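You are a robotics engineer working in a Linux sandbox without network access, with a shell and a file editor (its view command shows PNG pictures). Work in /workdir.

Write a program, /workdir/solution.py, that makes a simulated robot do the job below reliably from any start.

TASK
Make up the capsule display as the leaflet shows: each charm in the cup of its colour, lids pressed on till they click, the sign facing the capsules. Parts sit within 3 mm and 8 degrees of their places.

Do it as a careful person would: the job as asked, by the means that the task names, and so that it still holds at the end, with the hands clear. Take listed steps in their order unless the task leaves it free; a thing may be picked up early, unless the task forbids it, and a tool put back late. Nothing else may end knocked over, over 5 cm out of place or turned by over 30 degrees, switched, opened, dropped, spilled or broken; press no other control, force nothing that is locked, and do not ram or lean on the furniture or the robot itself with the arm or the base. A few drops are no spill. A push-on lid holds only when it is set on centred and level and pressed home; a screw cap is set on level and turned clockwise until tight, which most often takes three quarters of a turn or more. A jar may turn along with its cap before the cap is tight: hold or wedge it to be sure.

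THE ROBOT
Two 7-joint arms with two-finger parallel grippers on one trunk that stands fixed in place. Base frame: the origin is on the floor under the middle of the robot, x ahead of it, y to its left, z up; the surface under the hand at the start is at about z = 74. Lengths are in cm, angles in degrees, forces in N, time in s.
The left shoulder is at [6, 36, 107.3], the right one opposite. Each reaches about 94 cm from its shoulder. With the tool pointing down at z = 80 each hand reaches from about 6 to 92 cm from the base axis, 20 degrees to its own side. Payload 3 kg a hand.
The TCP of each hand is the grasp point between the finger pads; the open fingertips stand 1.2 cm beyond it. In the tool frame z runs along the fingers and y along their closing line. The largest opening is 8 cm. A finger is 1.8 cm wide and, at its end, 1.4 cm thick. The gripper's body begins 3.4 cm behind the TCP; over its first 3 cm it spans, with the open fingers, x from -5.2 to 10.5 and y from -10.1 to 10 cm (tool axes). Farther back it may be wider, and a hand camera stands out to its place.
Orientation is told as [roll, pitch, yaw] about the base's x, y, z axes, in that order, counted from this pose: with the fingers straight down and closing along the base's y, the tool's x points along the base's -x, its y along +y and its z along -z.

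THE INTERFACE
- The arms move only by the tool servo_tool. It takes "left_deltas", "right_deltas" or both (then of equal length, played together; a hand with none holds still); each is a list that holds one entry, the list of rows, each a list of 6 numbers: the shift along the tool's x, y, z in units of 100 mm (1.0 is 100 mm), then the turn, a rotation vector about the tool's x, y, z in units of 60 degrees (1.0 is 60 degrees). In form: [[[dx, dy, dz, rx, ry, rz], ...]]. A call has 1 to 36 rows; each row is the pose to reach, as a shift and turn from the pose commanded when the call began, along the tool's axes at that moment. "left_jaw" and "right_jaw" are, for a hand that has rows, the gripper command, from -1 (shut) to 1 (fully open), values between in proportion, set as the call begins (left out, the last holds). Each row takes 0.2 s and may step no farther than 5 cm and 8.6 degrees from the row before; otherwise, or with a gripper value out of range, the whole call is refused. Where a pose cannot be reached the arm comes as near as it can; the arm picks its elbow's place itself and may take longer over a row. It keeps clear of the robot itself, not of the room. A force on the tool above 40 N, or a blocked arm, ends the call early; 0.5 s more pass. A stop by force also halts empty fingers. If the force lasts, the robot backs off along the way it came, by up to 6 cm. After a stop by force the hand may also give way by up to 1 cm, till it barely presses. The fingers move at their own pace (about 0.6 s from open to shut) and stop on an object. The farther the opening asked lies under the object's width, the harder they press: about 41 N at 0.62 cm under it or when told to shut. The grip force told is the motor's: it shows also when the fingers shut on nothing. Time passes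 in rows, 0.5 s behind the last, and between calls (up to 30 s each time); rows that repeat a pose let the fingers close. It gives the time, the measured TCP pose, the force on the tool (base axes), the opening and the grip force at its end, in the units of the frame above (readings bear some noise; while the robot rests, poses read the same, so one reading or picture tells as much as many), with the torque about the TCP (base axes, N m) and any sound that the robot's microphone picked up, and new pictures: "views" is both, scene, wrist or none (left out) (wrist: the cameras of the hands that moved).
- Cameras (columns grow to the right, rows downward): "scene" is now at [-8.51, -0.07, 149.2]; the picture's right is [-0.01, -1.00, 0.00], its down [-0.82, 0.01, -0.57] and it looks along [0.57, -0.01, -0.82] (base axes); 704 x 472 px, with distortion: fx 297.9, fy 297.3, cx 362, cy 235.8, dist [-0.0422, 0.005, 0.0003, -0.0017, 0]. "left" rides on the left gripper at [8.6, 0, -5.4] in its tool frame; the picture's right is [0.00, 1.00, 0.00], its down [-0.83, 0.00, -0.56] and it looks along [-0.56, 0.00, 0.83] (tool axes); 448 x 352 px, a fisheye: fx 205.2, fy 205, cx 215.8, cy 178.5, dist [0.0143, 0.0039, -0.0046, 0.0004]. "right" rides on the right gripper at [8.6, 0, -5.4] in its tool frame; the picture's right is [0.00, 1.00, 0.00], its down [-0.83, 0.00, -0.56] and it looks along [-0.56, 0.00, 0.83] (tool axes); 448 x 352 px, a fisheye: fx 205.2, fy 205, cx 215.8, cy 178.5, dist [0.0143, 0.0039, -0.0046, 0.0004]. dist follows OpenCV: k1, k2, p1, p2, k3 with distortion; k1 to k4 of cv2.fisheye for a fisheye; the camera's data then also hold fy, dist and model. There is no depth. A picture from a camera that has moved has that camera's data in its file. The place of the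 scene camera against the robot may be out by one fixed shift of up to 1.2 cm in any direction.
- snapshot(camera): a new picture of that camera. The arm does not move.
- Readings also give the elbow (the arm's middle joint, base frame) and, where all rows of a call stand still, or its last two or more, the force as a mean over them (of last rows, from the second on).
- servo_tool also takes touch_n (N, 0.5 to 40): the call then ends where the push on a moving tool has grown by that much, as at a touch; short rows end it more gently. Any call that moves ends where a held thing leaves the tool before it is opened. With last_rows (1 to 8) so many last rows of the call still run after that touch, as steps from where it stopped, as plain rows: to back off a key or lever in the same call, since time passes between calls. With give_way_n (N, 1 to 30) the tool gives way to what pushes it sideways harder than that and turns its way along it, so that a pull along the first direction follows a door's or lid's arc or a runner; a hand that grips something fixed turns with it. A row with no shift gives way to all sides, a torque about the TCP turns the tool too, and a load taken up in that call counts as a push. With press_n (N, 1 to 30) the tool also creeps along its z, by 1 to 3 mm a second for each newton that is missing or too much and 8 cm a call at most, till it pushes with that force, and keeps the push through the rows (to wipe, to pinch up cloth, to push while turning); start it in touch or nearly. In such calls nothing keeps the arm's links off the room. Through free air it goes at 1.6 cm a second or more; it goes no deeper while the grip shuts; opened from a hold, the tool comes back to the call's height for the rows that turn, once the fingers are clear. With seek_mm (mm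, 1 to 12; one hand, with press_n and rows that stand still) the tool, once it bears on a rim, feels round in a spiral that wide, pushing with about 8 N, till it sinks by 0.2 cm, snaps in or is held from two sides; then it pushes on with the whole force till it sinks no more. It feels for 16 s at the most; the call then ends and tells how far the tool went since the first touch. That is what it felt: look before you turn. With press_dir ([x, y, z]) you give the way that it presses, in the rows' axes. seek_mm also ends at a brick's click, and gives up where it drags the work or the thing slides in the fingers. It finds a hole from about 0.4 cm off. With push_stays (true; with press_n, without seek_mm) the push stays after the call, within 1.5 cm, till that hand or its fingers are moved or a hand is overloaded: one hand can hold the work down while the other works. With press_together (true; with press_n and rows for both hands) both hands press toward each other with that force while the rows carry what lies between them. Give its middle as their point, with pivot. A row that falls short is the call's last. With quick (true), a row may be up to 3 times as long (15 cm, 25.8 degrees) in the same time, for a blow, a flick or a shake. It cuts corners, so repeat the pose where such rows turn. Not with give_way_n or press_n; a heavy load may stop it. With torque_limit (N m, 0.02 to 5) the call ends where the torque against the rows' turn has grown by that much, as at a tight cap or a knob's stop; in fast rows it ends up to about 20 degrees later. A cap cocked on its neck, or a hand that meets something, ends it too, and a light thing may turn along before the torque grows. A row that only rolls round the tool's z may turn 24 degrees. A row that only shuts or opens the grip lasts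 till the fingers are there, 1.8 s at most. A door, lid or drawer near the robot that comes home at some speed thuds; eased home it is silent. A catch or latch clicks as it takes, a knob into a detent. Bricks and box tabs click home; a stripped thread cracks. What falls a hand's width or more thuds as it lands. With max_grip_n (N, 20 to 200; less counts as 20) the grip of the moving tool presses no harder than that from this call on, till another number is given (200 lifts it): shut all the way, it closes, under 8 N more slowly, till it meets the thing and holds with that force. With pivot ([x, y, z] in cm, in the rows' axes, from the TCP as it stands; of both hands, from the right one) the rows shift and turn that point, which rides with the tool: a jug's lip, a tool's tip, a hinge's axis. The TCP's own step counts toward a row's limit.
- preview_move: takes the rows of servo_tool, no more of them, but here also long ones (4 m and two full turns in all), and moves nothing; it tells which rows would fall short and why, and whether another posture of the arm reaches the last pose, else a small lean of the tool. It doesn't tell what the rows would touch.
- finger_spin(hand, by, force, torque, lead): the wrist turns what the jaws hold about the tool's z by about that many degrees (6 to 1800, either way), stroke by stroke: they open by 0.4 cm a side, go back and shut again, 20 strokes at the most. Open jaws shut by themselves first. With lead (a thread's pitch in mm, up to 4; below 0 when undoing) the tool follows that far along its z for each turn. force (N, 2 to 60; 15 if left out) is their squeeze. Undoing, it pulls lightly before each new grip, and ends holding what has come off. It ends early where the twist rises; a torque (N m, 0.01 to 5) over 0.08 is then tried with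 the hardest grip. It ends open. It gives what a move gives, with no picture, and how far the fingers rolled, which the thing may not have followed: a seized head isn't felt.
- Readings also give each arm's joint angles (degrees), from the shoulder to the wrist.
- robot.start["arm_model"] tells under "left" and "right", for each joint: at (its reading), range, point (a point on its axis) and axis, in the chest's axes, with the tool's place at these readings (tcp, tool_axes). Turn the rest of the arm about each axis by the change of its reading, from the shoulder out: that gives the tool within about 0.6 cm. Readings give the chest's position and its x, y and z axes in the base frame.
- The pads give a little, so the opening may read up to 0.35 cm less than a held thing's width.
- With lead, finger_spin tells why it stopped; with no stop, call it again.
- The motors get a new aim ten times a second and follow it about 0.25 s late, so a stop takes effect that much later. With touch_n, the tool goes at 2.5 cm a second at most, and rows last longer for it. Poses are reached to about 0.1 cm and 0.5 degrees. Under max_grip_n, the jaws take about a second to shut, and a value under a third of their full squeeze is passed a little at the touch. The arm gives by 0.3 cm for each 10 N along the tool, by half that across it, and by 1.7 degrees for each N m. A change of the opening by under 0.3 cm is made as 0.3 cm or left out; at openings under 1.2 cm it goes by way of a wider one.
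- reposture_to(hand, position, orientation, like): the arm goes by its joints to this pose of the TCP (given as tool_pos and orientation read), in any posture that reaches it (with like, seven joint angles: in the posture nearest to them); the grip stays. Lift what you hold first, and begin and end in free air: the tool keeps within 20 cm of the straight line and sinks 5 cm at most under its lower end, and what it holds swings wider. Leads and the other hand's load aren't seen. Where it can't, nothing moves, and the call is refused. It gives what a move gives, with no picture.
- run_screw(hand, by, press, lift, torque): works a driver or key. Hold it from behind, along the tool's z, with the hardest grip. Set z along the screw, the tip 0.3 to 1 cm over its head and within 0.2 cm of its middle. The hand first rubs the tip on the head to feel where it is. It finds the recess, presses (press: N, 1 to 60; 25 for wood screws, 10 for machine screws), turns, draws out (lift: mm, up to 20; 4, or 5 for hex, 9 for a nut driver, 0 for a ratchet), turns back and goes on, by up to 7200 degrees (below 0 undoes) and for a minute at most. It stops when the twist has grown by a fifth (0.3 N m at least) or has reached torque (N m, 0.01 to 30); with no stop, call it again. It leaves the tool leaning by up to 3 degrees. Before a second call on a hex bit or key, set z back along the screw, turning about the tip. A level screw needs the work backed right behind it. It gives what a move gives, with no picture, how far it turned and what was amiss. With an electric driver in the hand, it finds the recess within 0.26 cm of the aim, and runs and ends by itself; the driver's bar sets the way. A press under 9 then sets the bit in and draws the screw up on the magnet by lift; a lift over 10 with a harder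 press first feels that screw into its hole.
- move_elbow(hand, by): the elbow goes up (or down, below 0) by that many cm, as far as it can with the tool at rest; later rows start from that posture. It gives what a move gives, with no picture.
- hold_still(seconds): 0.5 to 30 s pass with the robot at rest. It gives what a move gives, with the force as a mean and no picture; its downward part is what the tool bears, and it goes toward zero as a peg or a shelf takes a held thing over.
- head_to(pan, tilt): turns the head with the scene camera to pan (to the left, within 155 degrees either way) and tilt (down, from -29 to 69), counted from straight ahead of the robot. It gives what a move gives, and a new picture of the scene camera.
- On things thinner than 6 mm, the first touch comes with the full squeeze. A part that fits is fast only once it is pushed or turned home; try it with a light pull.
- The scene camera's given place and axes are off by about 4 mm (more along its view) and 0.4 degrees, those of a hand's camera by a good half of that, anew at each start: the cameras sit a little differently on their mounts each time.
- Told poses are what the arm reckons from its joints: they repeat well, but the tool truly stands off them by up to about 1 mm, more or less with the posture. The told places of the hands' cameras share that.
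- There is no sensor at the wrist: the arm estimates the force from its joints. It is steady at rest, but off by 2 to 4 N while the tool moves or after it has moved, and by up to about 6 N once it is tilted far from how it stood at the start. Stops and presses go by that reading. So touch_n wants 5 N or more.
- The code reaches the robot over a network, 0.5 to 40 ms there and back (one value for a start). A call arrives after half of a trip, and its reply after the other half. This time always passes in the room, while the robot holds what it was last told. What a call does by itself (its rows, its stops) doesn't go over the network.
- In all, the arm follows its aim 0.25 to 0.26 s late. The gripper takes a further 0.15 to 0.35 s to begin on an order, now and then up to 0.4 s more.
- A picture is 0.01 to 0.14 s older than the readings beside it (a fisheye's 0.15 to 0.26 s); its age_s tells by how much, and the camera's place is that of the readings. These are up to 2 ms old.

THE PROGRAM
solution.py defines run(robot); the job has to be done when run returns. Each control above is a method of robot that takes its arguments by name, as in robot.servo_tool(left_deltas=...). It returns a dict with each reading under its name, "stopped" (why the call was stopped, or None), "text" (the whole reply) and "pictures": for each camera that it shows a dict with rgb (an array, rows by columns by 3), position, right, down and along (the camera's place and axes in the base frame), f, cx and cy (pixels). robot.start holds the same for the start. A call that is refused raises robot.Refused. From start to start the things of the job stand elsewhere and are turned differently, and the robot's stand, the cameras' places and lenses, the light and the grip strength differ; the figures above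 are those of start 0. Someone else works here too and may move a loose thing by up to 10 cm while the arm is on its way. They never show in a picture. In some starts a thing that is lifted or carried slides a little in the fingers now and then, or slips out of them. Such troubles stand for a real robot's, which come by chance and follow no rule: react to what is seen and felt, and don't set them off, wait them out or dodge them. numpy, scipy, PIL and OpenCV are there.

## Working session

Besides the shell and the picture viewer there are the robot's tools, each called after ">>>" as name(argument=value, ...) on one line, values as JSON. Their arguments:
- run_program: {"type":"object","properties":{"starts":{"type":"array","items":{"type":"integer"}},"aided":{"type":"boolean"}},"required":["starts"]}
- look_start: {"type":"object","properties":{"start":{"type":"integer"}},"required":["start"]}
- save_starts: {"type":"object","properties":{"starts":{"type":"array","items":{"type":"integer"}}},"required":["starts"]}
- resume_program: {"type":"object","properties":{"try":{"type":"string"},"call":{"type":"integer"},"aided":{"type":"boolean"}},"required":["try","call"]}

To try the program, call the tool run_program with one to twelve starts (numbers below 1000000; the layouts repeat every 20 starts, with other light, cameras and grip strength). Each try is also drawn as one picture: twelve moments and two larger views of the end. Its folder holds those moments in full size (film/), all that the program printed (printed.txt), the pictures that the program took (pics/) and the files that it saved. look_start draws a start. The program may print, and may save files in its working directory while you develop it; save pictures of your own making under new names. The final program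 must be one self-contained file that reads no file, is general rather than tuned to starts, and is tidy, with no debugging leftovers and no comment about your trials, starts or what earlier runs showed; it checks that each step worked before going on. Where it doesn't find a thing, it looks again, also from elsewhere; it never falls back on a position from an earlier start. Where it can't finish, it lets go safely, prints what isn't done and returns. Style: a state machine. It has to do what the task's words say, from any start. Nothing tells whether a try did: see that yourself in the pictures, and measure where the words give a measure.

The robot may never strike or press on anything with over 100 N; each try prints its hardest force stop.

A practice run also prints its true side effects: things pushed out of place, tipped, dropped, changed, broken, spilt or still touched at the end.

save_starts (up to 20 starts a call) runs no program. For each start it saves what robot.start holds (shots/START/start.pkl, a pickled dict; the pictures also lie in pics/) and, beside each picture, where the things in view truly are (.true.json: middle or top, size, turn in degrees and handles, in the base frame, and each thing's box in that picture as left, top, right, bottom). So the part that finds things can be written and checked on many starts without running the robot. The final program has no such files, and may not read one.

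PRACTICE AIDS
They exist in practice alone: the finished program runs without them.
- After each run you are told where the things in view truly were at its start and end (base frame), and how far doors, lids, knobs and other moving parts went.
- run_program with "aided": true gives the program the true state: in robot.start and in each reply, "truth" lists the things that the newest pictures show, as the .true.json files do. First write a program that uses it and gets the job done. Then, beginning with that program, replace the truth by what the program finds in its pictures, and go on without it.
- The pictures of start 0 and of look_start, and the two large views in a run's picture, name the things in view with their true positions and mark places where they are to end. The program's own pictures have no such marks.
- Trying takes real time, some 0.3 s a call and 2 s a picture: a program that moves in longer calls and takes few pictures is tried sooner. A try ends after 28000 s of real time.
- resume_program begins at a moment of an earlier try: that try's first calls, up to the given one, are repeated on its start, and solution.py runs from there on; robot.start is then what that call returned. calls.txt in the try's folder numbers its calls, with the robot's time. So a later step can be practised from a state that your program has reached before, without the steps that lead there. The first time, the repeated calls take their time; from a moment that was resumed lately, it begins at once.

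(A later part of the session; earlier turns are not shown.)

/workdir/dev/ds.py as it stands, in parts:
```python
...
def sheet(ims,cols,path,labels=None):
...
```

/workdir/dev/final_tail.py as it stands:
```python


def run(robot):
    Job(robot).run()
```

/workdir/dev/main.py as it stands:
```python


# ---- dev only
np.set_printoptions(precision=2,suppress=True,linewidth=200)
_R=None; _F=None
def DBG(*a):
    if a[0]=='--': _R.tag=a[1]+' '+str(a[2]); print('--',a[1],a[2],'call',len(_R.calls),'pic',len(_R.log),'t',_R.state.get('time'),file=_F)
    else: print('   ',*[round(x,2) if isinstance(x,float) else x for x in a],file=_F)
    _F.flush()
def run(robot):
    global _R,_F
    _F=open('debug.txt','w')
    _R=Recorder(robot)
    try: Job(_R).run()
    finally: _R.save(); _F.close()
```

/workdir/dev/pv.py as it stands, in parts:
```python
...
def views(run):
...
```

View /workdir/v/a.png

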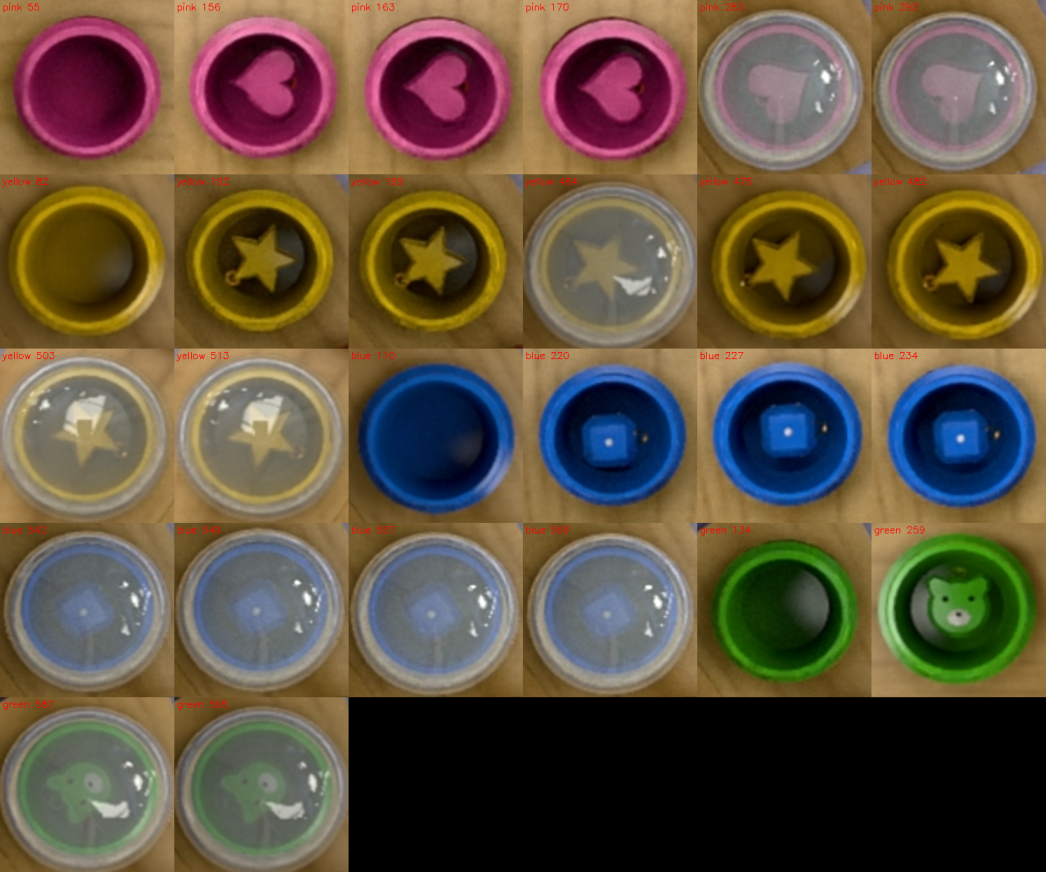

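View /workdir/runs/035_start99908/film.png

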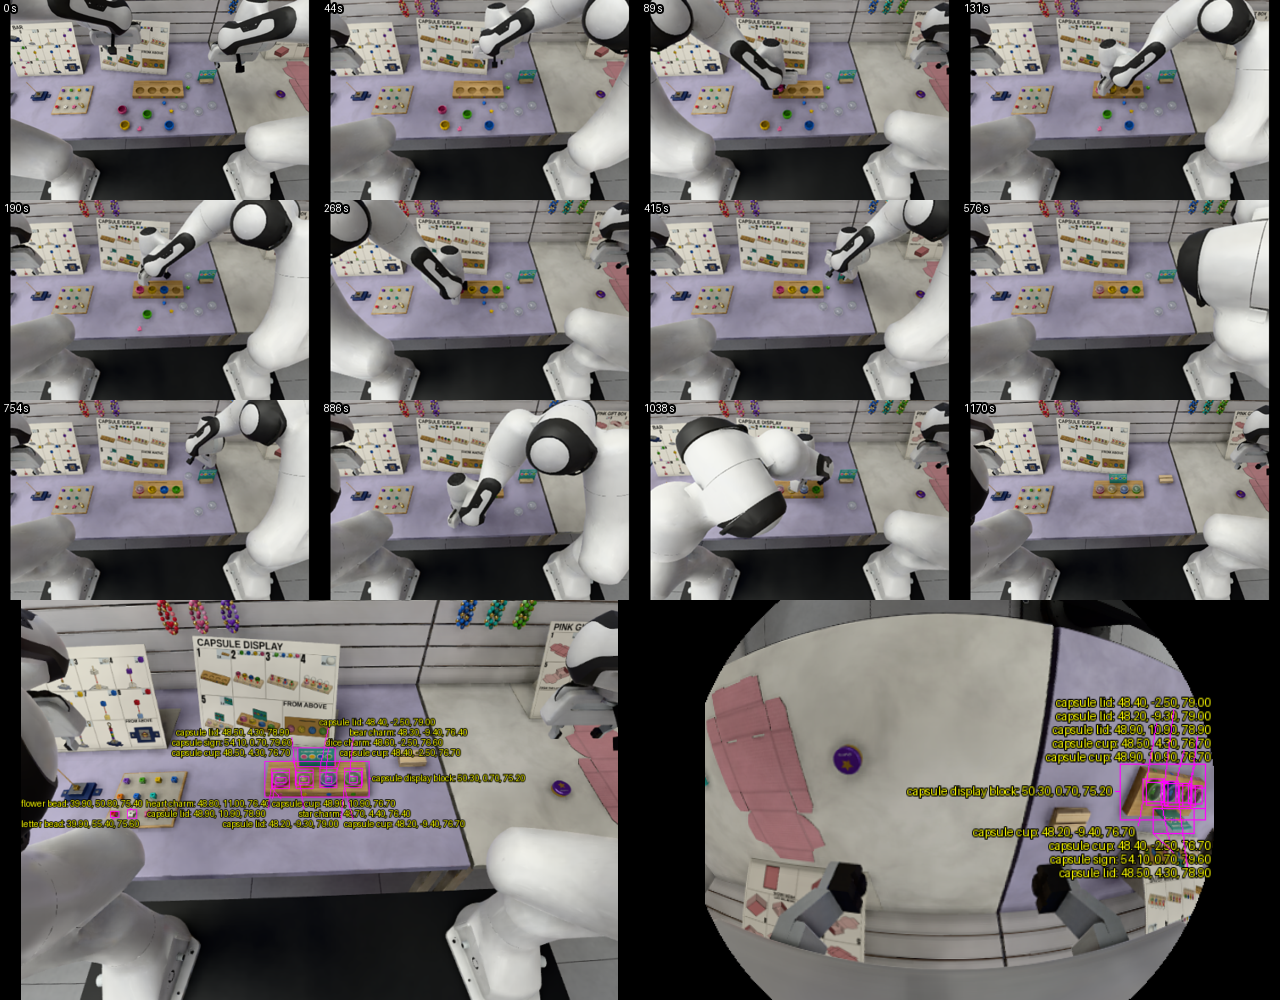

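```bash
cd /workdir/dev && python - <<'E'
from pv import *
V=views('035_start99908'); sel=[(k,c,v) for k,c,v in V if 293<k<464]
print(len(sel)); print([(k,c[0],np.round(v.pos,0).astype(int).tolist()) for k,c,v in sel])
print(sorted(int(f.split('/')[-1].split('_')[0]) for f in glob.glob('/workdir/runs/035_start99908/pics/*scene.png')))
s=sel[:8]+sel[-8:]
sheet([cv2.resize(v.rgb,None,fx=0.8,fy=0.8,interpolation=cv2.INTER_AREA) for k,c,v in s],4,'/workdir/v/a.png',[k for k,c,v in s])
E
```

```text
43
[(298, 'r', [60, -18, 91]), (300, 'r', [60, -18, 86]), (302, 'r', [53, -15, 90]), (308, 'r', [60, -18, 91]), (311, 'r', [61, -19, 86]), (313, 'r', [67, -24, 91]), (315, 'r', [61, -19, 91]), (317, 'r', [62, -19, 86]), (319, 'r', [69, -21, 91]), (325, 'r', [62, -18, 91]), (330, 'l', [60, -19, 86]), (332, 'l', [52, -15, 90]), (340, 'r', [60, -18, 91]), (344, 'l', [61, -19, 86]), (346, 'l', [67, -24, 90]), (355, 'r', [60, -18, 91]), (357, 'r', [60, -18, 86]), (359, 'r', [53, -12, 88]), (365, 'r', [60, -18, 91]), (367, 'r', [60, -18, 86]), (369, 'r', [53, -15, 90]), (376, 'r', [60, -18, 91]), (378, 'r', [61, -19, 86]), (380, 'r', [69, -23, 88]), (386, 'r', [61, -19, 91]), (388, 'r', [60, -18, 86]), (391, 'r', [51, -16, 86]), (397, 'r', [60, -18, 91]), (399, 'r', [61, -19, 86]), (401, 'r', [69, -21, 91]), (407, 'r', [61, -19, 91]), (410, 'r', [60, -17, 86]), (412, 'r', [55, -12, 90]), (418, 'r', [60, -18, 91]), (421, 'l', [60, -19, 86]), (423, 'l', [52, -13, 88]), (431, 'r', [60, -18, 91]), (433, 'r', [61, -19, 86]), (435, 'r', [66, -25, 90]), (444, 'r', [70, -22, 91]), (446, 'r', [69, -22, 86]), (448, 'r', [65, -29, 85]), (456, 'r', [44, -3, 87])]
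[0, 4]
```

View /workdir/v/a.png

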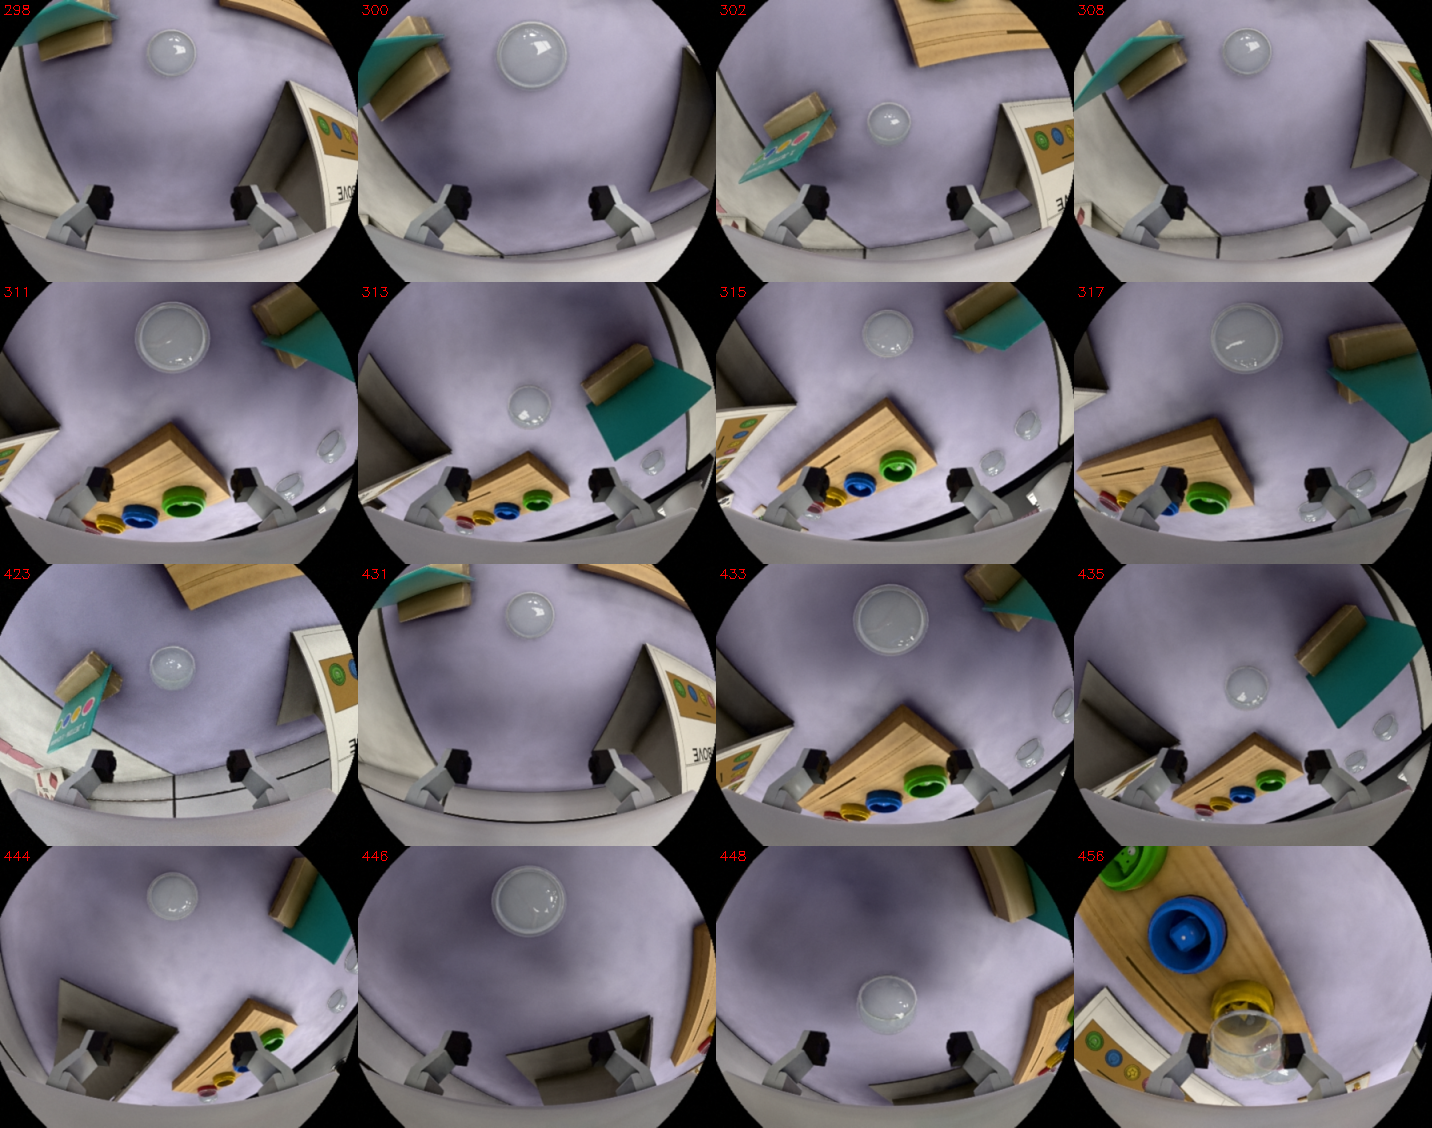

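```bash
cd /workdir && ls && cat build.sh && wc -l src/* && cmp solution.py dev/final_035.py && ls -d runs/* 2>/dev/null | tail -15
```

```text
build.sh
dev
pics
runs
shots
solution.py
src
start0
survey.py
survey.txt
v
#!/bin/bash
cd /workdir
if [ "$1" = final ]; then cat src/*.py dev/final_tail.py | grep -v '#DBG' > solution.py; else cat src/*.py dev/rec.py dev/main.py $@ > solution.py; fi
python -c "import ast;ast.parse(open('solution.py').read())" && python -m pyflakes solution.py 2>/dev/null | head; wc -l solution.py
    69 src/a_head.py
    48 src/b_geom.py
    95 src/c_view.py
   216 src/d1_plan.py
   140 src/d2_fit.py
    70 src/d3_shapes.py
    82 src/e_room.py
   194 src/f_arm.py
   252 src/g_bench.py
   169 src/h_grips.py
   694 src/i_job.py
  2029 total
runs/034_start2655
runs/034_start44
runs/034_start7304
runs/035_start10340
runs/035_start12129
runs/035_start21561
runs/035_start23350
runs/035_start32782
runs/035_start34571
runs/035_start43903
runs/035_start55124
runs/035_start66345
runs/035_start77566
runs/035_start88787
runs/035_start99908
```

```bash
cd /workdir && cat src/i_job*
```

```text
# ---------------------------------------------------------------------------- the job
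STEPS = [(kind, colour) for kind in ("cup", "charm", "lid") for colour in COLOURS] + [("sign", "teal")]
PATIENCE = 24                  # setbacks in one step before the job is given up
UNREADABLE = (ValueError, IndexError, cv2.error)   # what comes of a picture that leaves nothing to measure


def step_name(step):
    return "survey" if step is None else "sign" if step[0] == "sign" else f"{step[0]} of the {step[1]} capsule"


class Job:
    """A state machine: each state is a method that does one thing, checks it and names the next state."""

    def __init__(self, robot):
        self.robot, self.bench = robot, Bench()
        readings = dict(robot.start)
        self.arms = [Arm(robot, side, readings) for side in HANDS]
        self.head_mount = np.zeros(6)
        self.arm = self.step = self.part = self.move = None
        self.first_view = self.front_view = self.last_seen = self.doubted = self.target = self.miss = None
        self.block_checked = self.delivered = False
        self.flawed, self.searched = set(), set()
        self.cup_offsets = {}      # how each cup stands off the middle of its well
        self.others = None         # after a fall: where the parts like the fallen one lay before
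        self.setbacks, self.stagings, self.nudges, self.liftings = Counter(), Counter(), Counter(), Counter()
        self.fits = {"cup": self.seat_cup, "charm": self.drop_charm, "lid": self.set_lid, "sign": self.feel_sign}
        self.checks = {"cup": self.check_cup, "charm": self.check_charm, "lid": self.check_lid, "sign": self.check_sign}

    def run(self):
        state = self.survey
        while state:
            DBG('--', state.__name__, self.step)  #DBG
            try:
                state = state()
            except (Setback, self.robot.Refused, *UNREADABLE) as why:
                DBG('RAISED', why, __import__('traceback').format_exc() if isinstance(why, UNREADABLE) else '')  #DBG
                print(f"Setback in {state.__name__} ({step_name(self.step)}): {str(why).split(';')[0]}")
                state = None if self.setbacks[self.step] > PATIENCE + 3 else self.recover
                self.setbacks[self.step] += 1
        missing = [step_name(step) for step in STEPS if step not in self.bench.placed or step in self.flawed]
        print("Not done: " + ", ".join(missing) if missing else "The display is made up.")

    def again(self, state):
        """Count a setback, and go on with this state unless there have been too many."""
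        self.setbacks[self.step] += 1
        DBG('SETBACK', self.setbacks[self.step], state.__name__)  #DBG
        return state if self.setbacks[self.step] <= PATIENCE else self.finish

    # ------------------------------------------------------------------------ moving and looking
    def fly(self, xy, yaw, z, floor=CRUISE_Z, pitch=0.0, width=None):
        """Take the working hand to a pose, or as near above it as things allow."""
        arm = self.arm
        shape = np.vstack([hand_shape(w, p) for w, p in ((arm.width, arm.pitch), (width or arm.width, pitch))])
        if arm.grip:
            shape, pitch, width = np.vstack([shape, arm.grip.load(self.part)]), arm.pitch, None
        relief = Relief(self.bench.prisms(), 1.5)
        z = max(z, float(relief.lowest(shape, xy, yaw)) + CLEAR)
        if arm.span(arm.pos[:2]) < CRAMPED - 3.0:   # so near its shoulder a hand cannot rise
            outward = arm.at_span(arm.pos[:2], CRAMPED - 2.0, CRAMPED)
            arm.travel([outward], arm.yaw, arm.pos[2], relief, shape, 0.0, 1.5, arm.pitch)
        arm.travel([xy], yaw, z, relief, shape, floor, 3.0, pitch, width=width)

    def use(self, arm):
        """Make this the working arm, with the other out of its way."""
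        for self.arm in self.arms:
            home = self.arm.home
            if self.arm is not arm and np.linalg.norm(self.arm.pos - home) > 2.0:
                self.fly(home[:2], 0.0, home[2], floor=CRUISE_Z if self.bench.top else home[2], width=8.0)
                if self.arm.twisted:
                    self.arm.straighten()
        self.arm = arm

    def best_arm(self, *places):
        """The arm that best reaches these places, the first above all."""
        return min(self.arms, key=lambda arm: arm.strain(np.array(places)).sum() + 10.0 * ~arm.reaches(places[0])
                   + 0.3 * (arm is not self.arm))

    def head_view(self, pan=None):
        self.use(None)
        reply = self.robot.snapshot(camera="scene") if pan is None else self.robot.head_to(pan=pan, tilt=52.0)
        return View(reply["pictures"]["scene"]).remount(self.head_mount)

    def look_down(self, xy, z, yaw=None, floor=CRUISE_Z):
        """A picture from straight above a place, at the yaw given or the handiest near it."""
        arm = self.arm
        yaws = (arm.yaw if yaw is None else yaw) + np.arange(-300, 301, 10.0)
        places = xy + LOOK_AHEAD * heading(yaws)
        within = arm.at_span(places, CRAMPED - 1.0, REACH[1])
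        lowest = Relief(self.bench.prisms(), 1.5).lowest(hand_shape(8.0), within, yaws) + CLEAR
        cost = (np.maximum(lowest, z) + 3.0 * np.linalg.norm(places - within, axis=1) + np.abs(yaws - yaws[30]) / 30.0
                + 1000.0 * ~(arm.turns_to(within, yaws) & arm.reaches(within, -0.1)))
        self.fly(within[cost.argmin()], yaws[cost.argmin()], z, floor, width=8.0)
        return arm.look()

    def look_at_face(self, sign, ahead=7.0, lift=3.0):
        """A picture from before and above a sign at this pose."""
        return self.look_down(sign[:2] - ahead * heading(sign[5] + 90.0), CRUISE_Z + lift, wrap(sign[5] + 90.0))

    def note(self, view):
        self.bench.note(view)
        if self.others is not None and view.tool is not None and self.step[0] != "sign":
            self.bench.note_stray(view, *self.step)

    def block_in(self, view, hidden=(), reaches=(10, 5, 2)):
        """Bring the block's pose up to date from a picture; tell whether it was found there."""
        bench = self.bench
        solid = block_solid([c for c in COLOURS if ("cup", c) not in bench.placed], STEPS[-1] not in bench.placed)
        others = bench.contents() + [part.prism() for part in bench.find(*STEPS[-1])]
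        clear = view.without([prism.corners(0.1) for prism in others] + list(hidden))
        pose, quality = fit([clear], solid, bench.block, (0, 1, 5), reaches, damping=50.0)
        DBG('block', pose - bench.block, quality)  #DBG
        if quality > 0.6:
            bench.block = pose
        bench.block_lost = quality <= 0.6
        return not bench.block_lost

    # ------------------------------------------------------------------------ getting to know the table
    def survey(self):
        for pan in (None, 0.0, -25.0, 25.0):
            self.first_view = self.head_view(pan)
            found = spot_block(self.first_view)
            if found:
                self.bench.block = standing(found[0], TABLE_Z, found[1])
                self.bench.note_table(self.first_view)
                return self.calibrate
        return self.finish

    def calibrate(self):
        """Learn how each camera sits on its hand from four views of the block, then the head's camera."""
        bench = self.bench
        for arm in self.arms:
            self.use(arm)
            across = wrap(2 * (bench.block[5] + 90.0)) / 2
            across += 0.0 if arm.turns_to(bench.block[:2], across, 25.0) else -math.copysign(60.0, across)
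            back = across - 180.0 * arm.sign
            ends = placed(grid((-8.0, 8.0), [0.0], 0.0), bench.block)[:, :2]
            ends = ends[np.argsort(np.linalg.norm(ends - arm.pos[:2], axis=1))]
            views = [self.look_down(end - 2.5 * heading(yaw), CRUISE_Z + lift, yaw)
                     for end, yaw, lift in zip(ends[[0, 1, 1, 0]], (across, across, back, back), (6, 0, 0, 0))]
            rough = fit(views, block_solid((), False), bench.block, (0, 1, 5), (28, 16, 8))[0]
            mounts = np.zeros((2, 6))
            fits = [fit(views, block_solid(), rough + (0, 0, 0, 0, 0, flip), (0, 1, 5), (8, 5, 3, 2), mount)
                    for flip, mount in zip((0, 180), mounts)]
            best = int(fits[1][1] > fits[0][1])
            DBG('calib', fits, mounts[best])  #DBG
            if fits[best][1] < 0.8:
                return self.again(self.survey)
            bench.block, arm.mount = fits[best][0], mounts[best]
            if arm is self.arms[0]:
                fit([self.first_view], block_solid(), bench.block, (), (6, 3, 2), self.head_mount)
                bench.note_table(self.first_view)
            for view in views:
                bench.note(view.remount(arm.mount))
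        return self.choose

    def find_block(self):
        """The block is not where it was: look for it from higher up, or else with the head."""
        bench, holder = self.bench, next((arm for arm in self.arms if arm.holding), None)
        self.use(holder or self.best_arm(bench.block[:2]))
        if self.block_in(self.look_down(bench.block[:2], CRUISE_Z + 6.0), reaches=(24, 12, 5, 2)):
            self.block_checked = holder is not None
            return self.carry if holder else self.choose
        found = spot_block(self.head_view())
        if found:
            bench.block = standing(found[0], TABLE_Z, bench.block[5] + wrap(2 * (found[1] - bench.block[5])) / 2)
        self.arm = holder
        return self.again(self.find_block)

    # ------------------------------------------------------------------------ fetching a part
    def choose(self):
        if self.bench.block_lost:
            return self.find_block
        self.step = next((step for step in STEPS if step not in self.bench.placed), None)
        if self.step is None:
            return self.finish
        if self.arm and self.arm.twisted:
            self.use(None)
        return self.locate

    def candidate(self):
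        """The loose part to go for: the one nearest to where it was last seen, or else the likeliest."""
        parts = self.bench.find(*self.step)
        if self.last_seen is not None:
            parts.sort(key=lambda part: np.linalg.norm(part.xy - self.last_seen))
        others = self.others or []
        return next((part for part in parts if all(np.linalg.norm(part.xy - xy) > 1.5 for xy in others)), None)

    def locate(self):
        bench, guess = self.bench, self.candidate()
        if guess is None:
            return self.search
        self.use(self.best_arm(guess.xy, bench.seat(*self.step)[:2]))
        if guess.kind == "sign":
            view = self.front_view = self.look_at_face(guess.pose)
        else:
            view = self.look_down(guess.xy, CRUISE_Z + guess.z - TABLE_Z)
        self.last_seen = guess.xy
        self.note(view)
        self.part = self.candidate()
        if self.part is None or np.linalg.norm(self.part.xy - guess.xy) > 3.5:
            return self.again(self.locate)
        if not examine(view, self.part, self.others is not None):
            bench.loose.remove(self.part)
            return self.again(self.locate)
        return self.plan

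    def search(self):
        """Look for the part where it was last seen, then with the head, then all over the table."""
        bench = self.bench
        sweep = [bench.block[:2] + (x, y) for x, ys in ((-16, (-32, -11, 11, 32)), (6, (32, 11, -11, -32))) for y in ys]
        for place in [self.last_seen] * (self.last_seen is not None) + [None] + sweep:
            if place is None:
                self.note(self.head_view())
            else:
                self.use(self.best_arm(place))
                self.note(self.look_down(place, CRUISE_Z + 4.0))
            if self.candidate():
                return self.again(self.locate)
        self.searched.add(self.step)
        if self.step[0] == "charm" and self.others is not None:
            return self.check
        return self.finish

    def plan(self):
        self.move = plan_move(self.bench, self.arms, self.part, self.step[1], not self.stagings[self.step])
        if self.move is None:
            return self.finish
        DBG('move', self.part.lie, self.move.pick.arm.side, self.move.pick.grip, self.move.pick.yaw, self.move.pick.room, self.move.put.yaw, self.move.put.room, self.move.spot)  #DBG
        near = [sign for sign in self.bench.find(*STEPS[-1]) if np.linalg.norm(sign.xy - self.part.xy) < 17.0]
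        return self.gauge_sign if self.move.pick.room < TIGHT and any(sign.doubt for sign in near) else self.approach

    def gauge_sign(self):
        """Measure the sign closely, to learn how much room it really leaves."""
        sign = self.bench.find(*STEPS[-1])[0]
        self.use(self.best_arm(sign.xy))
        if not examine(self.look_at_face(sign.pose), sign, False):
            return self.approach
        self.bench.rest = Prism(sign.xy, TABLE_Z + REST_H, sign.yaw, REST_HALF, 0.2)
        return self.plan

    def approach(self):
        """Measure the part closely with the hand that is to take it, and hover over it."""
        part, pick, planned = self.part, self.move.pick, replace(self.part)
        low = part.z + 6.5
        floor = low if pick.arm is self.arm else CRUISE_Z
        self.use(pick.arm)
        if part.kind != "sign":
            view = self.look_down(part.xy, low, pick.yaw, floor)
            if (not examine(view, part, self.others is not None) or part.lie != planned.lie
                    or np.linalg.norm(part.xy - planned.xy) > 0.6):
                self.note(view)
                return self.again(self.locate)
            if part.kind != "charm" or part.lie == "askew" or abs(wrap(part.yaw - planned.yaw)) > 15.0:
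                part.yaw = planned.yaw
        above = part.prism().top + TIP + 1.5
        yaw = pick.yaw + wrap(part.yaw - planned.yaw)
        self.fly(pick.grip.tcp(part.pose)[:2], yaw, above, above, pick.grip.pitch, 8.0)
        view = self.arm.look()
        if part.kind == "sign":
            pose, quality = fit([self.front_view, view], SIGN, part.pose, (0, 1, 5), (6, 3, 2))
            part.xy, part.yaw = pose[:2], pose[5]
            there = quality > 0.55
            DBG('sign', pose, quality)  #DBG
        else:
            there = part.lie != "upright" or still_there(view, part)
        if not there and (self.doubted is None or np.linalg.norm(part.xy - self.doubted) > 0.3):
            self.doubted = part.xy
            self.note(view)
            return self.again(self.locate)
        pick.yaw += wrap(part.yaw - planned.yaw)
        return self.take

    def take(self):
        return self.bring() if self.grasp() else self.again(self.locate)

    def grasp(self):
        """Sink round the part and shut the fingers; tell whether they hold it."""
        arm, part, pick, grip = self.arm, self.part, self.move.pick, self.move.pick.grip
        tcp, axes = grip.tcp(part.pose), tool_axes(pick.yaw, grip.pitch)
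        arm.go(raised(tcp[:2], arm.aim[0][2]), axes, hold=3, width=grip.width + grip.play)
< truncated lines 283-400 >
...rget, self.arm.readings['stopped'] is not None, self.arm.reading('force'))  #DBG
        self.delivered = True
        self.release(self.arm.width + play)
        return self.checks[self.step[0]]

    def seat_cup(self):
        self.arm.sink(self.target + (0, 0, 0.05))
        return self.let_go(1.0)

    def drop_charm(self):
        """The fingers do not fit into the cup: they let the charm go at its rim."""
        self.arm.sink(raised(self.target[:2], CUP_TOP + TIP + 0.1))
        return self.let_go(0.45)

    def set_lid(self):
        """Let the lid go at the cup's rim, to centre itself: a held one would shove the cup and shake the charm."""
        self.arm.sink(self.target + (0, 0, 0.42))
        return self.let_go(1.0)

    def touch_lid(self):
        """Set the shut fingers on the lid; tell whether it lies as low as a level one."""
        arm, xy = self.arm, self.bench.seat(*self.step)[:2] + self.cup_offsets[self.step[1]]
        top = SEAT_Z["lid"] + LID_H + SHUT_TIP
        self.fly(xy, arm.yaw, top + 1.4, top + 1.4, width=0.0)
        arm.sink(raised(xy, top - 0.6))
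        DBG('lid touched', arm.pos - raised(xy, top), arm.reading('force'), arm.width)  #DBG
        return abs(arm.pos[2] - top) < 0.4

    def press_lid(self):
        """Press the lid home, harder each time till it clicks."""
        arm = self.arm
        if self.touch_lid():
            inward = raised(-heading(arm.bearing(arm.pos[:2])), 0.0)
            for force, more in zip(LID_PRESSES, np.diff(LID_PRESSES, prepend=4.0)):
                if "snap" not in arm.heard:
                    arm.shift(GIVE * more * inward, step=0.04, hold=4, press_n=force)
                    DBG('press', force, arm.pos, arm.reading('force'), arm.heard)  #DBG
        arm.shift((0, 0, 2.0), step=0.5, hold=1)
        return self.check_lid if "snap" in arm.heard else self.again(self.lift_lid)

    def nudge_capsule(self):
        """Slide a closed capsule within the play of its well, so that its charm comes nearer to its place."""
        self.nudges[self.step] += 1
        if self.touch_lid():
            self.arm.shift(raised(self.miss[0] + 0.08 * unit(self.miss[0]), 0.0), step=0.03, hold=2, press_n=5.0)
        self.arm.shift((0, 0, 2.0), step=0.5, hold=1)
        return self.check_lid

    def lift_lid(self):
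        """Take a lid that has not clicked off its cup again."""
        bench, colour = self.bench, self.step[1]
        self.liftings[colour] += 1
        seat = bench.seat(*self.step)
        self.part = Part("lid", None, seat[:2] + self.cup_offsets[colour], z=seat[2] + 0.1)
        picks = stances(self.arm, self.part.pose, sure_grips(*self.step), bench.prisms(but=colour))
        self.move = staged_move(bench, self.arms, self.part, colour, picks)
        if self.move is None:
            return self.finish
        self.fly(self.part.xy, self.move.pick.yaw, TABLE_Z + 9.0, TABLE_Z + 9.0, width=8.0)
        return self.carry if self.grasp() else self.again(self.check_lid)

    def feel_sign(self):
        """Stand the sign on the block beside its slot, to feel how far its foot is below the hand."""
        arm = self.arm
        self.target[:2] += self.target[:2] - arm.pos[:2]
        beside = self.target + raised(0.8 * heading(self.bench.block[5] + 90.0), BLOCK_Z - SLOT_Z)
        arm.go(raised(beside[:2], arm.aim[0][2]))
        arm.go(beside - (0, 0, 0.3), step=0.3, touch_n=6.0)
        arm.stay(5, press_n=7.0)
        DBG('probe', arm.pos - beside, arm.reading('force'), sign_offset(arm.look(), arm.pos[2] - BLOCK_Z), arm.offset)  #DBG
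        return self.regrip_sign if self.part.slid or abs(arm.pos[2] - beside[2]) > 0.35 else self.slot_sign

    def regrip_sign(self):
        """Let a sign that has slid in the fingers settle level on the block, and take it afresh."""
        arm = self.arm
        arm.stay(8, press_n=9.0)
        arm.stay(6, width=1.4)
        for above in (0.6, 0.0):
            arm.go(raised(arm.aim[0][:2], BLOCK_Z + arm.grip.height + above), step=0.5, hold=1, touch_n=7.0)
        arm.stay(8, width=0.0, max_grip_n=arm.grip.force)
        if not arm.holding:
            raise Setback("the sign is gone from the hand")
        self.part.slid, arm.offset = False, sign_offset(arm.look(), arm.pos[2] - BLOCK_Z)
        DBG('regripped', arm.pos[2] - BLOCK_Z, arm.width, arm.offset)  #DBG
        arm.shift((0, 0, 1.3), step=0.5, hold=1)
        return self.again(self.line_up)

    def slot_sign(self):
        """Set one corner of the sign into the slot, slide it to the slot's end and level it."""
        arm = self.arm
        axes = tool_axes(self.bench.block[5] + arm.grip.yaw)
        corner = np.array([SIGN_HALF[0] - arm.offset, 0.0, arm.pos[2] - BLOCK_Z])
        end = self.target + axes @ corner

        def pose(inset, depth, lean):
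            leant = axes @ spin([0, -lean, 0])
            return raised(end[:2] - inset * axes[:2, 0], BLOCK_Z - depth) - leant @ corner, leant

        arm.shift((0, 0, 0.8))
        arm.go(*pose(0.8, -0.6, 7.0), turn=3.0, hold=1)
        if arm.go(*pose(0.8, 0.65, 7.0), step=0.2, hold=1, touch_n=6.0) and arm.pos[2] > pose(0.8, 0.3, 7.0)[0][2]:
            DBG('corner', arm.pos - pose(0.8, 0.0, 7.0)[0], arm.reading('force'))  #DBG
            arm.stay(8, press_n=8.0, seek_mm=3)
            DBG('seek', arm.pos - pose(0.8, 0.0, 7.0)[0], arm.reading('force'), arm.readings['stopped'])  #DBG
            end += axes[:, 1] * ((arm.pos - pose(0.8, 0.0, 7.0)[0]) @ axes[:, 1])
        seated = SLOT_Z + corner[2] + 0.25
        if seated < arm.pos[2] < pose(0.8, 0.25, 7.0)[0][2]:
            arm.follow([pose(0.8, 0.65, 7.0), pose(-0.25, 0.65, 6.0)], step=0.2, hold=1)
            levelling = [pose(-0.25, 0.65, lean) for lean in range(5, -1, -1)]
            arm.follow(levelling + [pose(-0.1, 0.85, 0.0), pose(0.0, 1.2, 0.0)], step=0.2, hold=1, touch_n=8.0)
            arm.stay(6, press_n=9.0)
        DBG('sign down', arm.pos - pose(0.0, BLOCK_Z - SLOT_Z, 0.0)[0], arm.reading('force'))  #DBG
        if arm.pos[2] > seated:
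            arm.go(arm.aim[0] + (0, 0, 2.5), axes, step=0.5, turn=3.0, hold=1)
            self.part.slid = True
            return self.again(self.line_up)
        arm.grip, self.delivered = None, True
        return self.leave_sign

    def leave_sign(self):
        """Draw the fingers off the sign barely open, so that it stays upright in its wide slot."""
        self.arm.stay(8, width=SIGN_GAP)
        DBG('gap', self.arm.width, self.arm.reading('force'))  #DBG
        self.arm.look()  #DBG
        self.arm.shift((0, 0, 5.0), step=0.5, hold=1)
        return self.check_sign

    # ------------------------------------------------------------------------ checking and putting right
    def check(self):
        self.use(self.best_arm(self.bench.seat(*self.step)[:2]))
        return self.checks[self.step[0]]

    def look_into(self):
        """A picture from above the capsule in work."""
        bench, kind, colour = self.bench, *self.step
        self.last_seen = bench.seat(kind, colour)[:2]
        view = self.look_down(self.last_seen, TABLE_Z + 9.0, floor=TABLE_Z + 9.0)
        self.block_in(view, [Part("cup", colour, self.last_seen, z=WELL_Z).prism().corners(0.2)])
        return view

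    def done(self, well=True):
        self.bench.placed.add(self.step)
        self.flawed = self.flawed - {self.step} if well else self.flawed | {self.step}
        self.last_seen = self.others = None
        self.delivered = False
        for arm in self.arms:
            arm.heard = ""
        return self.choose

    def astray(self):
        """The part is not in its place: look for it from there."""
        self.delivered = False
        self.lose(self.bench.seat(*self.step)[:2])
        return self.again(self.search)

    def check_cup(self):
        view = self.look_into()
        seat = self.bench.seat(*self.step)
        pose, quality = fit([view], MOUTH, seat, (0, 1, 2), (8, 4, 2))
        DBG('cup in', pose - seat, quality)  #DBG
        return self.done() if quality > 0.7 and np.abs(pose - seat).max() < 0.3 else self.astray()

    def check_charm(self):
        """Measure the charm in its cup. One that is not flat there, nor to be found elsewhere, stands on edge."""
        colour, view = self.step[1], self.look_into()
        seat = self.bench.seat(*self.step)
        cup = fit([view], MOUTH, self.bench.seat("cup", colour), (0, 1), (8, 4, 2))[0]
        pose, quality = measure_charm(view, colour, cup[:2], seat[2])
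        self.cup_offsets[colour], sides = (cup - seat)[:2], EYELETS.get(colour, (1,))[0]
        self.miss = (cup - pose)[:2], wrap(sides * (seat[5] - pose[5])) / sides
        DBG('charm in', (cup - seat)[:2], *self.miss, quality, face_lie(view, colour, pose))  #DBG
        if quality < 0.5:
            if self.step not in self.searched:
                return self.astray()
            self.miss = -heap_in(view, cup), 0.0
        off = max(np.linalg.norm(self.miss[0]) / NUDGE[0], abs(self.miss[1]) / NUDGE[1])
        if off > 1.0 and self.nudges[colour] < 8 + 3 * self.liftings[colour]:
            return self.nudge_charm
        return self.done(off < 2.5 and face_lie(view, colour, pose) == "upright")

    def nudge_charm(self):
        """Press one fingertip on the charm in its cup and slide it to the middle."""
        arm, bench, (shift, turn) = self.arm, self.bench, self.miss
        self.nudges[self.step[1]] += 1
        seat, turn = bench.seat(*self.step), float(np.clip(turn, -50.0, 50.0))
        top = seat[2] + CHARMS[self.step[1]].top + TIP
        prisms, shape = bench.prisms(but=self.step[1]), hand_shape(8.0)

        def tcp(xy, yaw, side):
            return xy - turned((0.0, side * 4.7), yaw)

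        def merit(way):
            yaws = way[0] + np.array([0.0, turn])
            places = tcp(seat[:2], yaws, way[1])
            return (room_left(prisms, shape, places, yaws, top).min() - abs(way[0] - arm.yaw) / 200.0
                    - 10.0 * np.any(~arm.turns_to(places, yaws) | ~arm.reaches(places)))

        yaw, side = max(((yaw, side) for yaw in arm.yaw + np.arange(-180, 181, 15) for side in (1, -1)), key=merit)
        begin, stroke = seat[:2] + self.cup_offsets[self.step[1]] - 0.6 * shift, 1.1 * shift + 0.04 * unit(shift)
        self.fly(tcp(begin, yaw, side), yaw, top + 2.0, floor=TABLE_Z + 7.0, width=8.0)
        arm.go(raised(tcp(begin, yaw, side), top - 0.3), step=0.3, touch_n=5.0)
        DBG('nudge', yaw, side, arm.pos[2] - top, arm.reading('force'))  #DBG
        shares = np.r_[0, 0, 0, np.linspace(0, 1, 12)]
        yaws = yaw + shares * turn
        places = raised(tcp(begin + np.outer(shares, stroke), yaws, side), arm.aim[0][2])
        arm.follow(zip(places, map(tool_axes, yaws)), hold=1, press_n=5.0)
        arm.shift((0, 0, 3.0), step=0.6, hold=1)
        return self.check_charm

    def check_lid(self):
        """See through the lid whether it sits on the cup's neck, and whether the charm has kept its place."""
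        colour, view, clicked = self.step[1], self.look_into(), "snap" in self.arm.heard
        seat = self.bench.seat("charm", colour)
        cup, quality = fit([view], NECKS[colour], self.bench.seat("cup", colour), (0, 1), (5, 3, 2))
        if quality < 0.6 and not clicked:
            return self.astray()
        self.cup_offsets[colour] = (cup - seat)[:2]
        charm = covered_charm(view, colour, seat)
        off_cup, off_place = np.linalg.norm([(charm - cup)[:2], (charm - seat)[:2]], axis=1)
        askew = abs(charm[5] - seat[5])
        DBG('lid on', clicked, quality, self.cup_offsets[colour], (charm - (cup + seat) / 2)[:2], off_cup, off_place, charm[5] - seat[5])  #DBG
        if not clicked:
            worth_it = self.liftings[colour] < 3 and ("charm", colour) not in self.flawed
            return self.lift_lid if worth_it and (off_cup > SHAKEN[0] or askew > SHAKEN[1]) else self.press_lid
        if off_place > OFF_PLACE and self.nudges[self.step] < 3:
            self.miss = (seat - (cup + charm) / 2)[:2], 0.0
            return self.nudge_capsule
        if max(off_cup, off_place) > TOLERANCE[0] or askew > TOLERANCE[1]:
            self.flawed.add(("charm", colour))
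        return self.done()

    def check_sign(self):
        bench = self.bench
        bench.placed.add(self.step)
        view = self.look_at_face(bench.seat(*self.step), 8.0, 4.0)
        self.block_in(view, reaches=(16, 8, 4, 2))
        seat = bench.seat(*self.step)
        pose, quality = fit([view], SIGN, seat, (0, 1, 3), (12, 6, 3, 2))
        DBG('sign in', pose - seat, quality)  #DBG
        if quality < 0.4:
            bench.placed.remove(self.step)
            return self.astray()
        in_slot = np.linalg.norm(pose[:2] - seat[:2]) < 0.8
        if in_slot and abs(pose[3]) > SIGN_LEAN and self.nudges[self.step[1]] < 3:
            return self.right_sign
        return self.done(in_slot and faces_front(view, pose))

    def right_sign(self):
        """Bring the fingers round a sign that leans in its slot."""
        arm, seat = self.arm, self.bench.seat(*self.step)
        self.nudges[self.step[1]] += 1
        grips = stances(arm, seat, sure_grips(*self.step), self.bench.contents())
        if grips:
            best = max(grips, key=lambda stance: stance.merit)
            tcp = best.grip.tcp(seat)
            self.fly(tcp[:2], best.yaw, tcp[2], width=2.5)
            arm.sink(tcp)
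        return self.leave_sign if grips else self.check_sign

    def recover(self):
        """After a move that went wrong: go on with what the hand still holds, or look for what it has lost."""
        arm = self.arm
        if arm is None:
            return self.again(self.survey)
        place, stuck = arm.pos[:2], arm.stuck
        if any(hand.rolled for hand in self.arms):
            self.part_hands()
        with suppress(Setback):
            arm.shift((0, 0, np.clip(CRUISE_Z - arm.pos[2], 0.0, 3.0)), hold=3)
        if stuck:
            arm.unwind()
        if self.step is None:
            return self.again(self.survey)
        if arm.holding:
            return self.again(self.find_block if self.bench.block_lost else self.bring())
        if arm.grip:
            arm.grip = None
            self.lose(place)
            if np.linalg.norm(place - self.bench.seat(*self.step)[:2]) < 5.0:
                return self.again(self.checks[self.step[0]])
            return self.again(self.search)
        if self.delivered:
            return self.again(self.checks[self.step[0]])
        self.note(self.head_view())
        return self.again(self.choose)

    def finish(self):
        """Put back what the hand still holds, and take both hands away."""
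        arm = self.arm
        if arm and arm.holding:
            tcp = arm.grip.tcp(self.part.pose)
            self.fly(tcp[:2], self.move.pick.yaw, tcp[2])
            arm.go(tcp, step=0.5, hold=1, touch_n=6.0)
            self.release(arm.width + 1.1)
        self.use(None)
```

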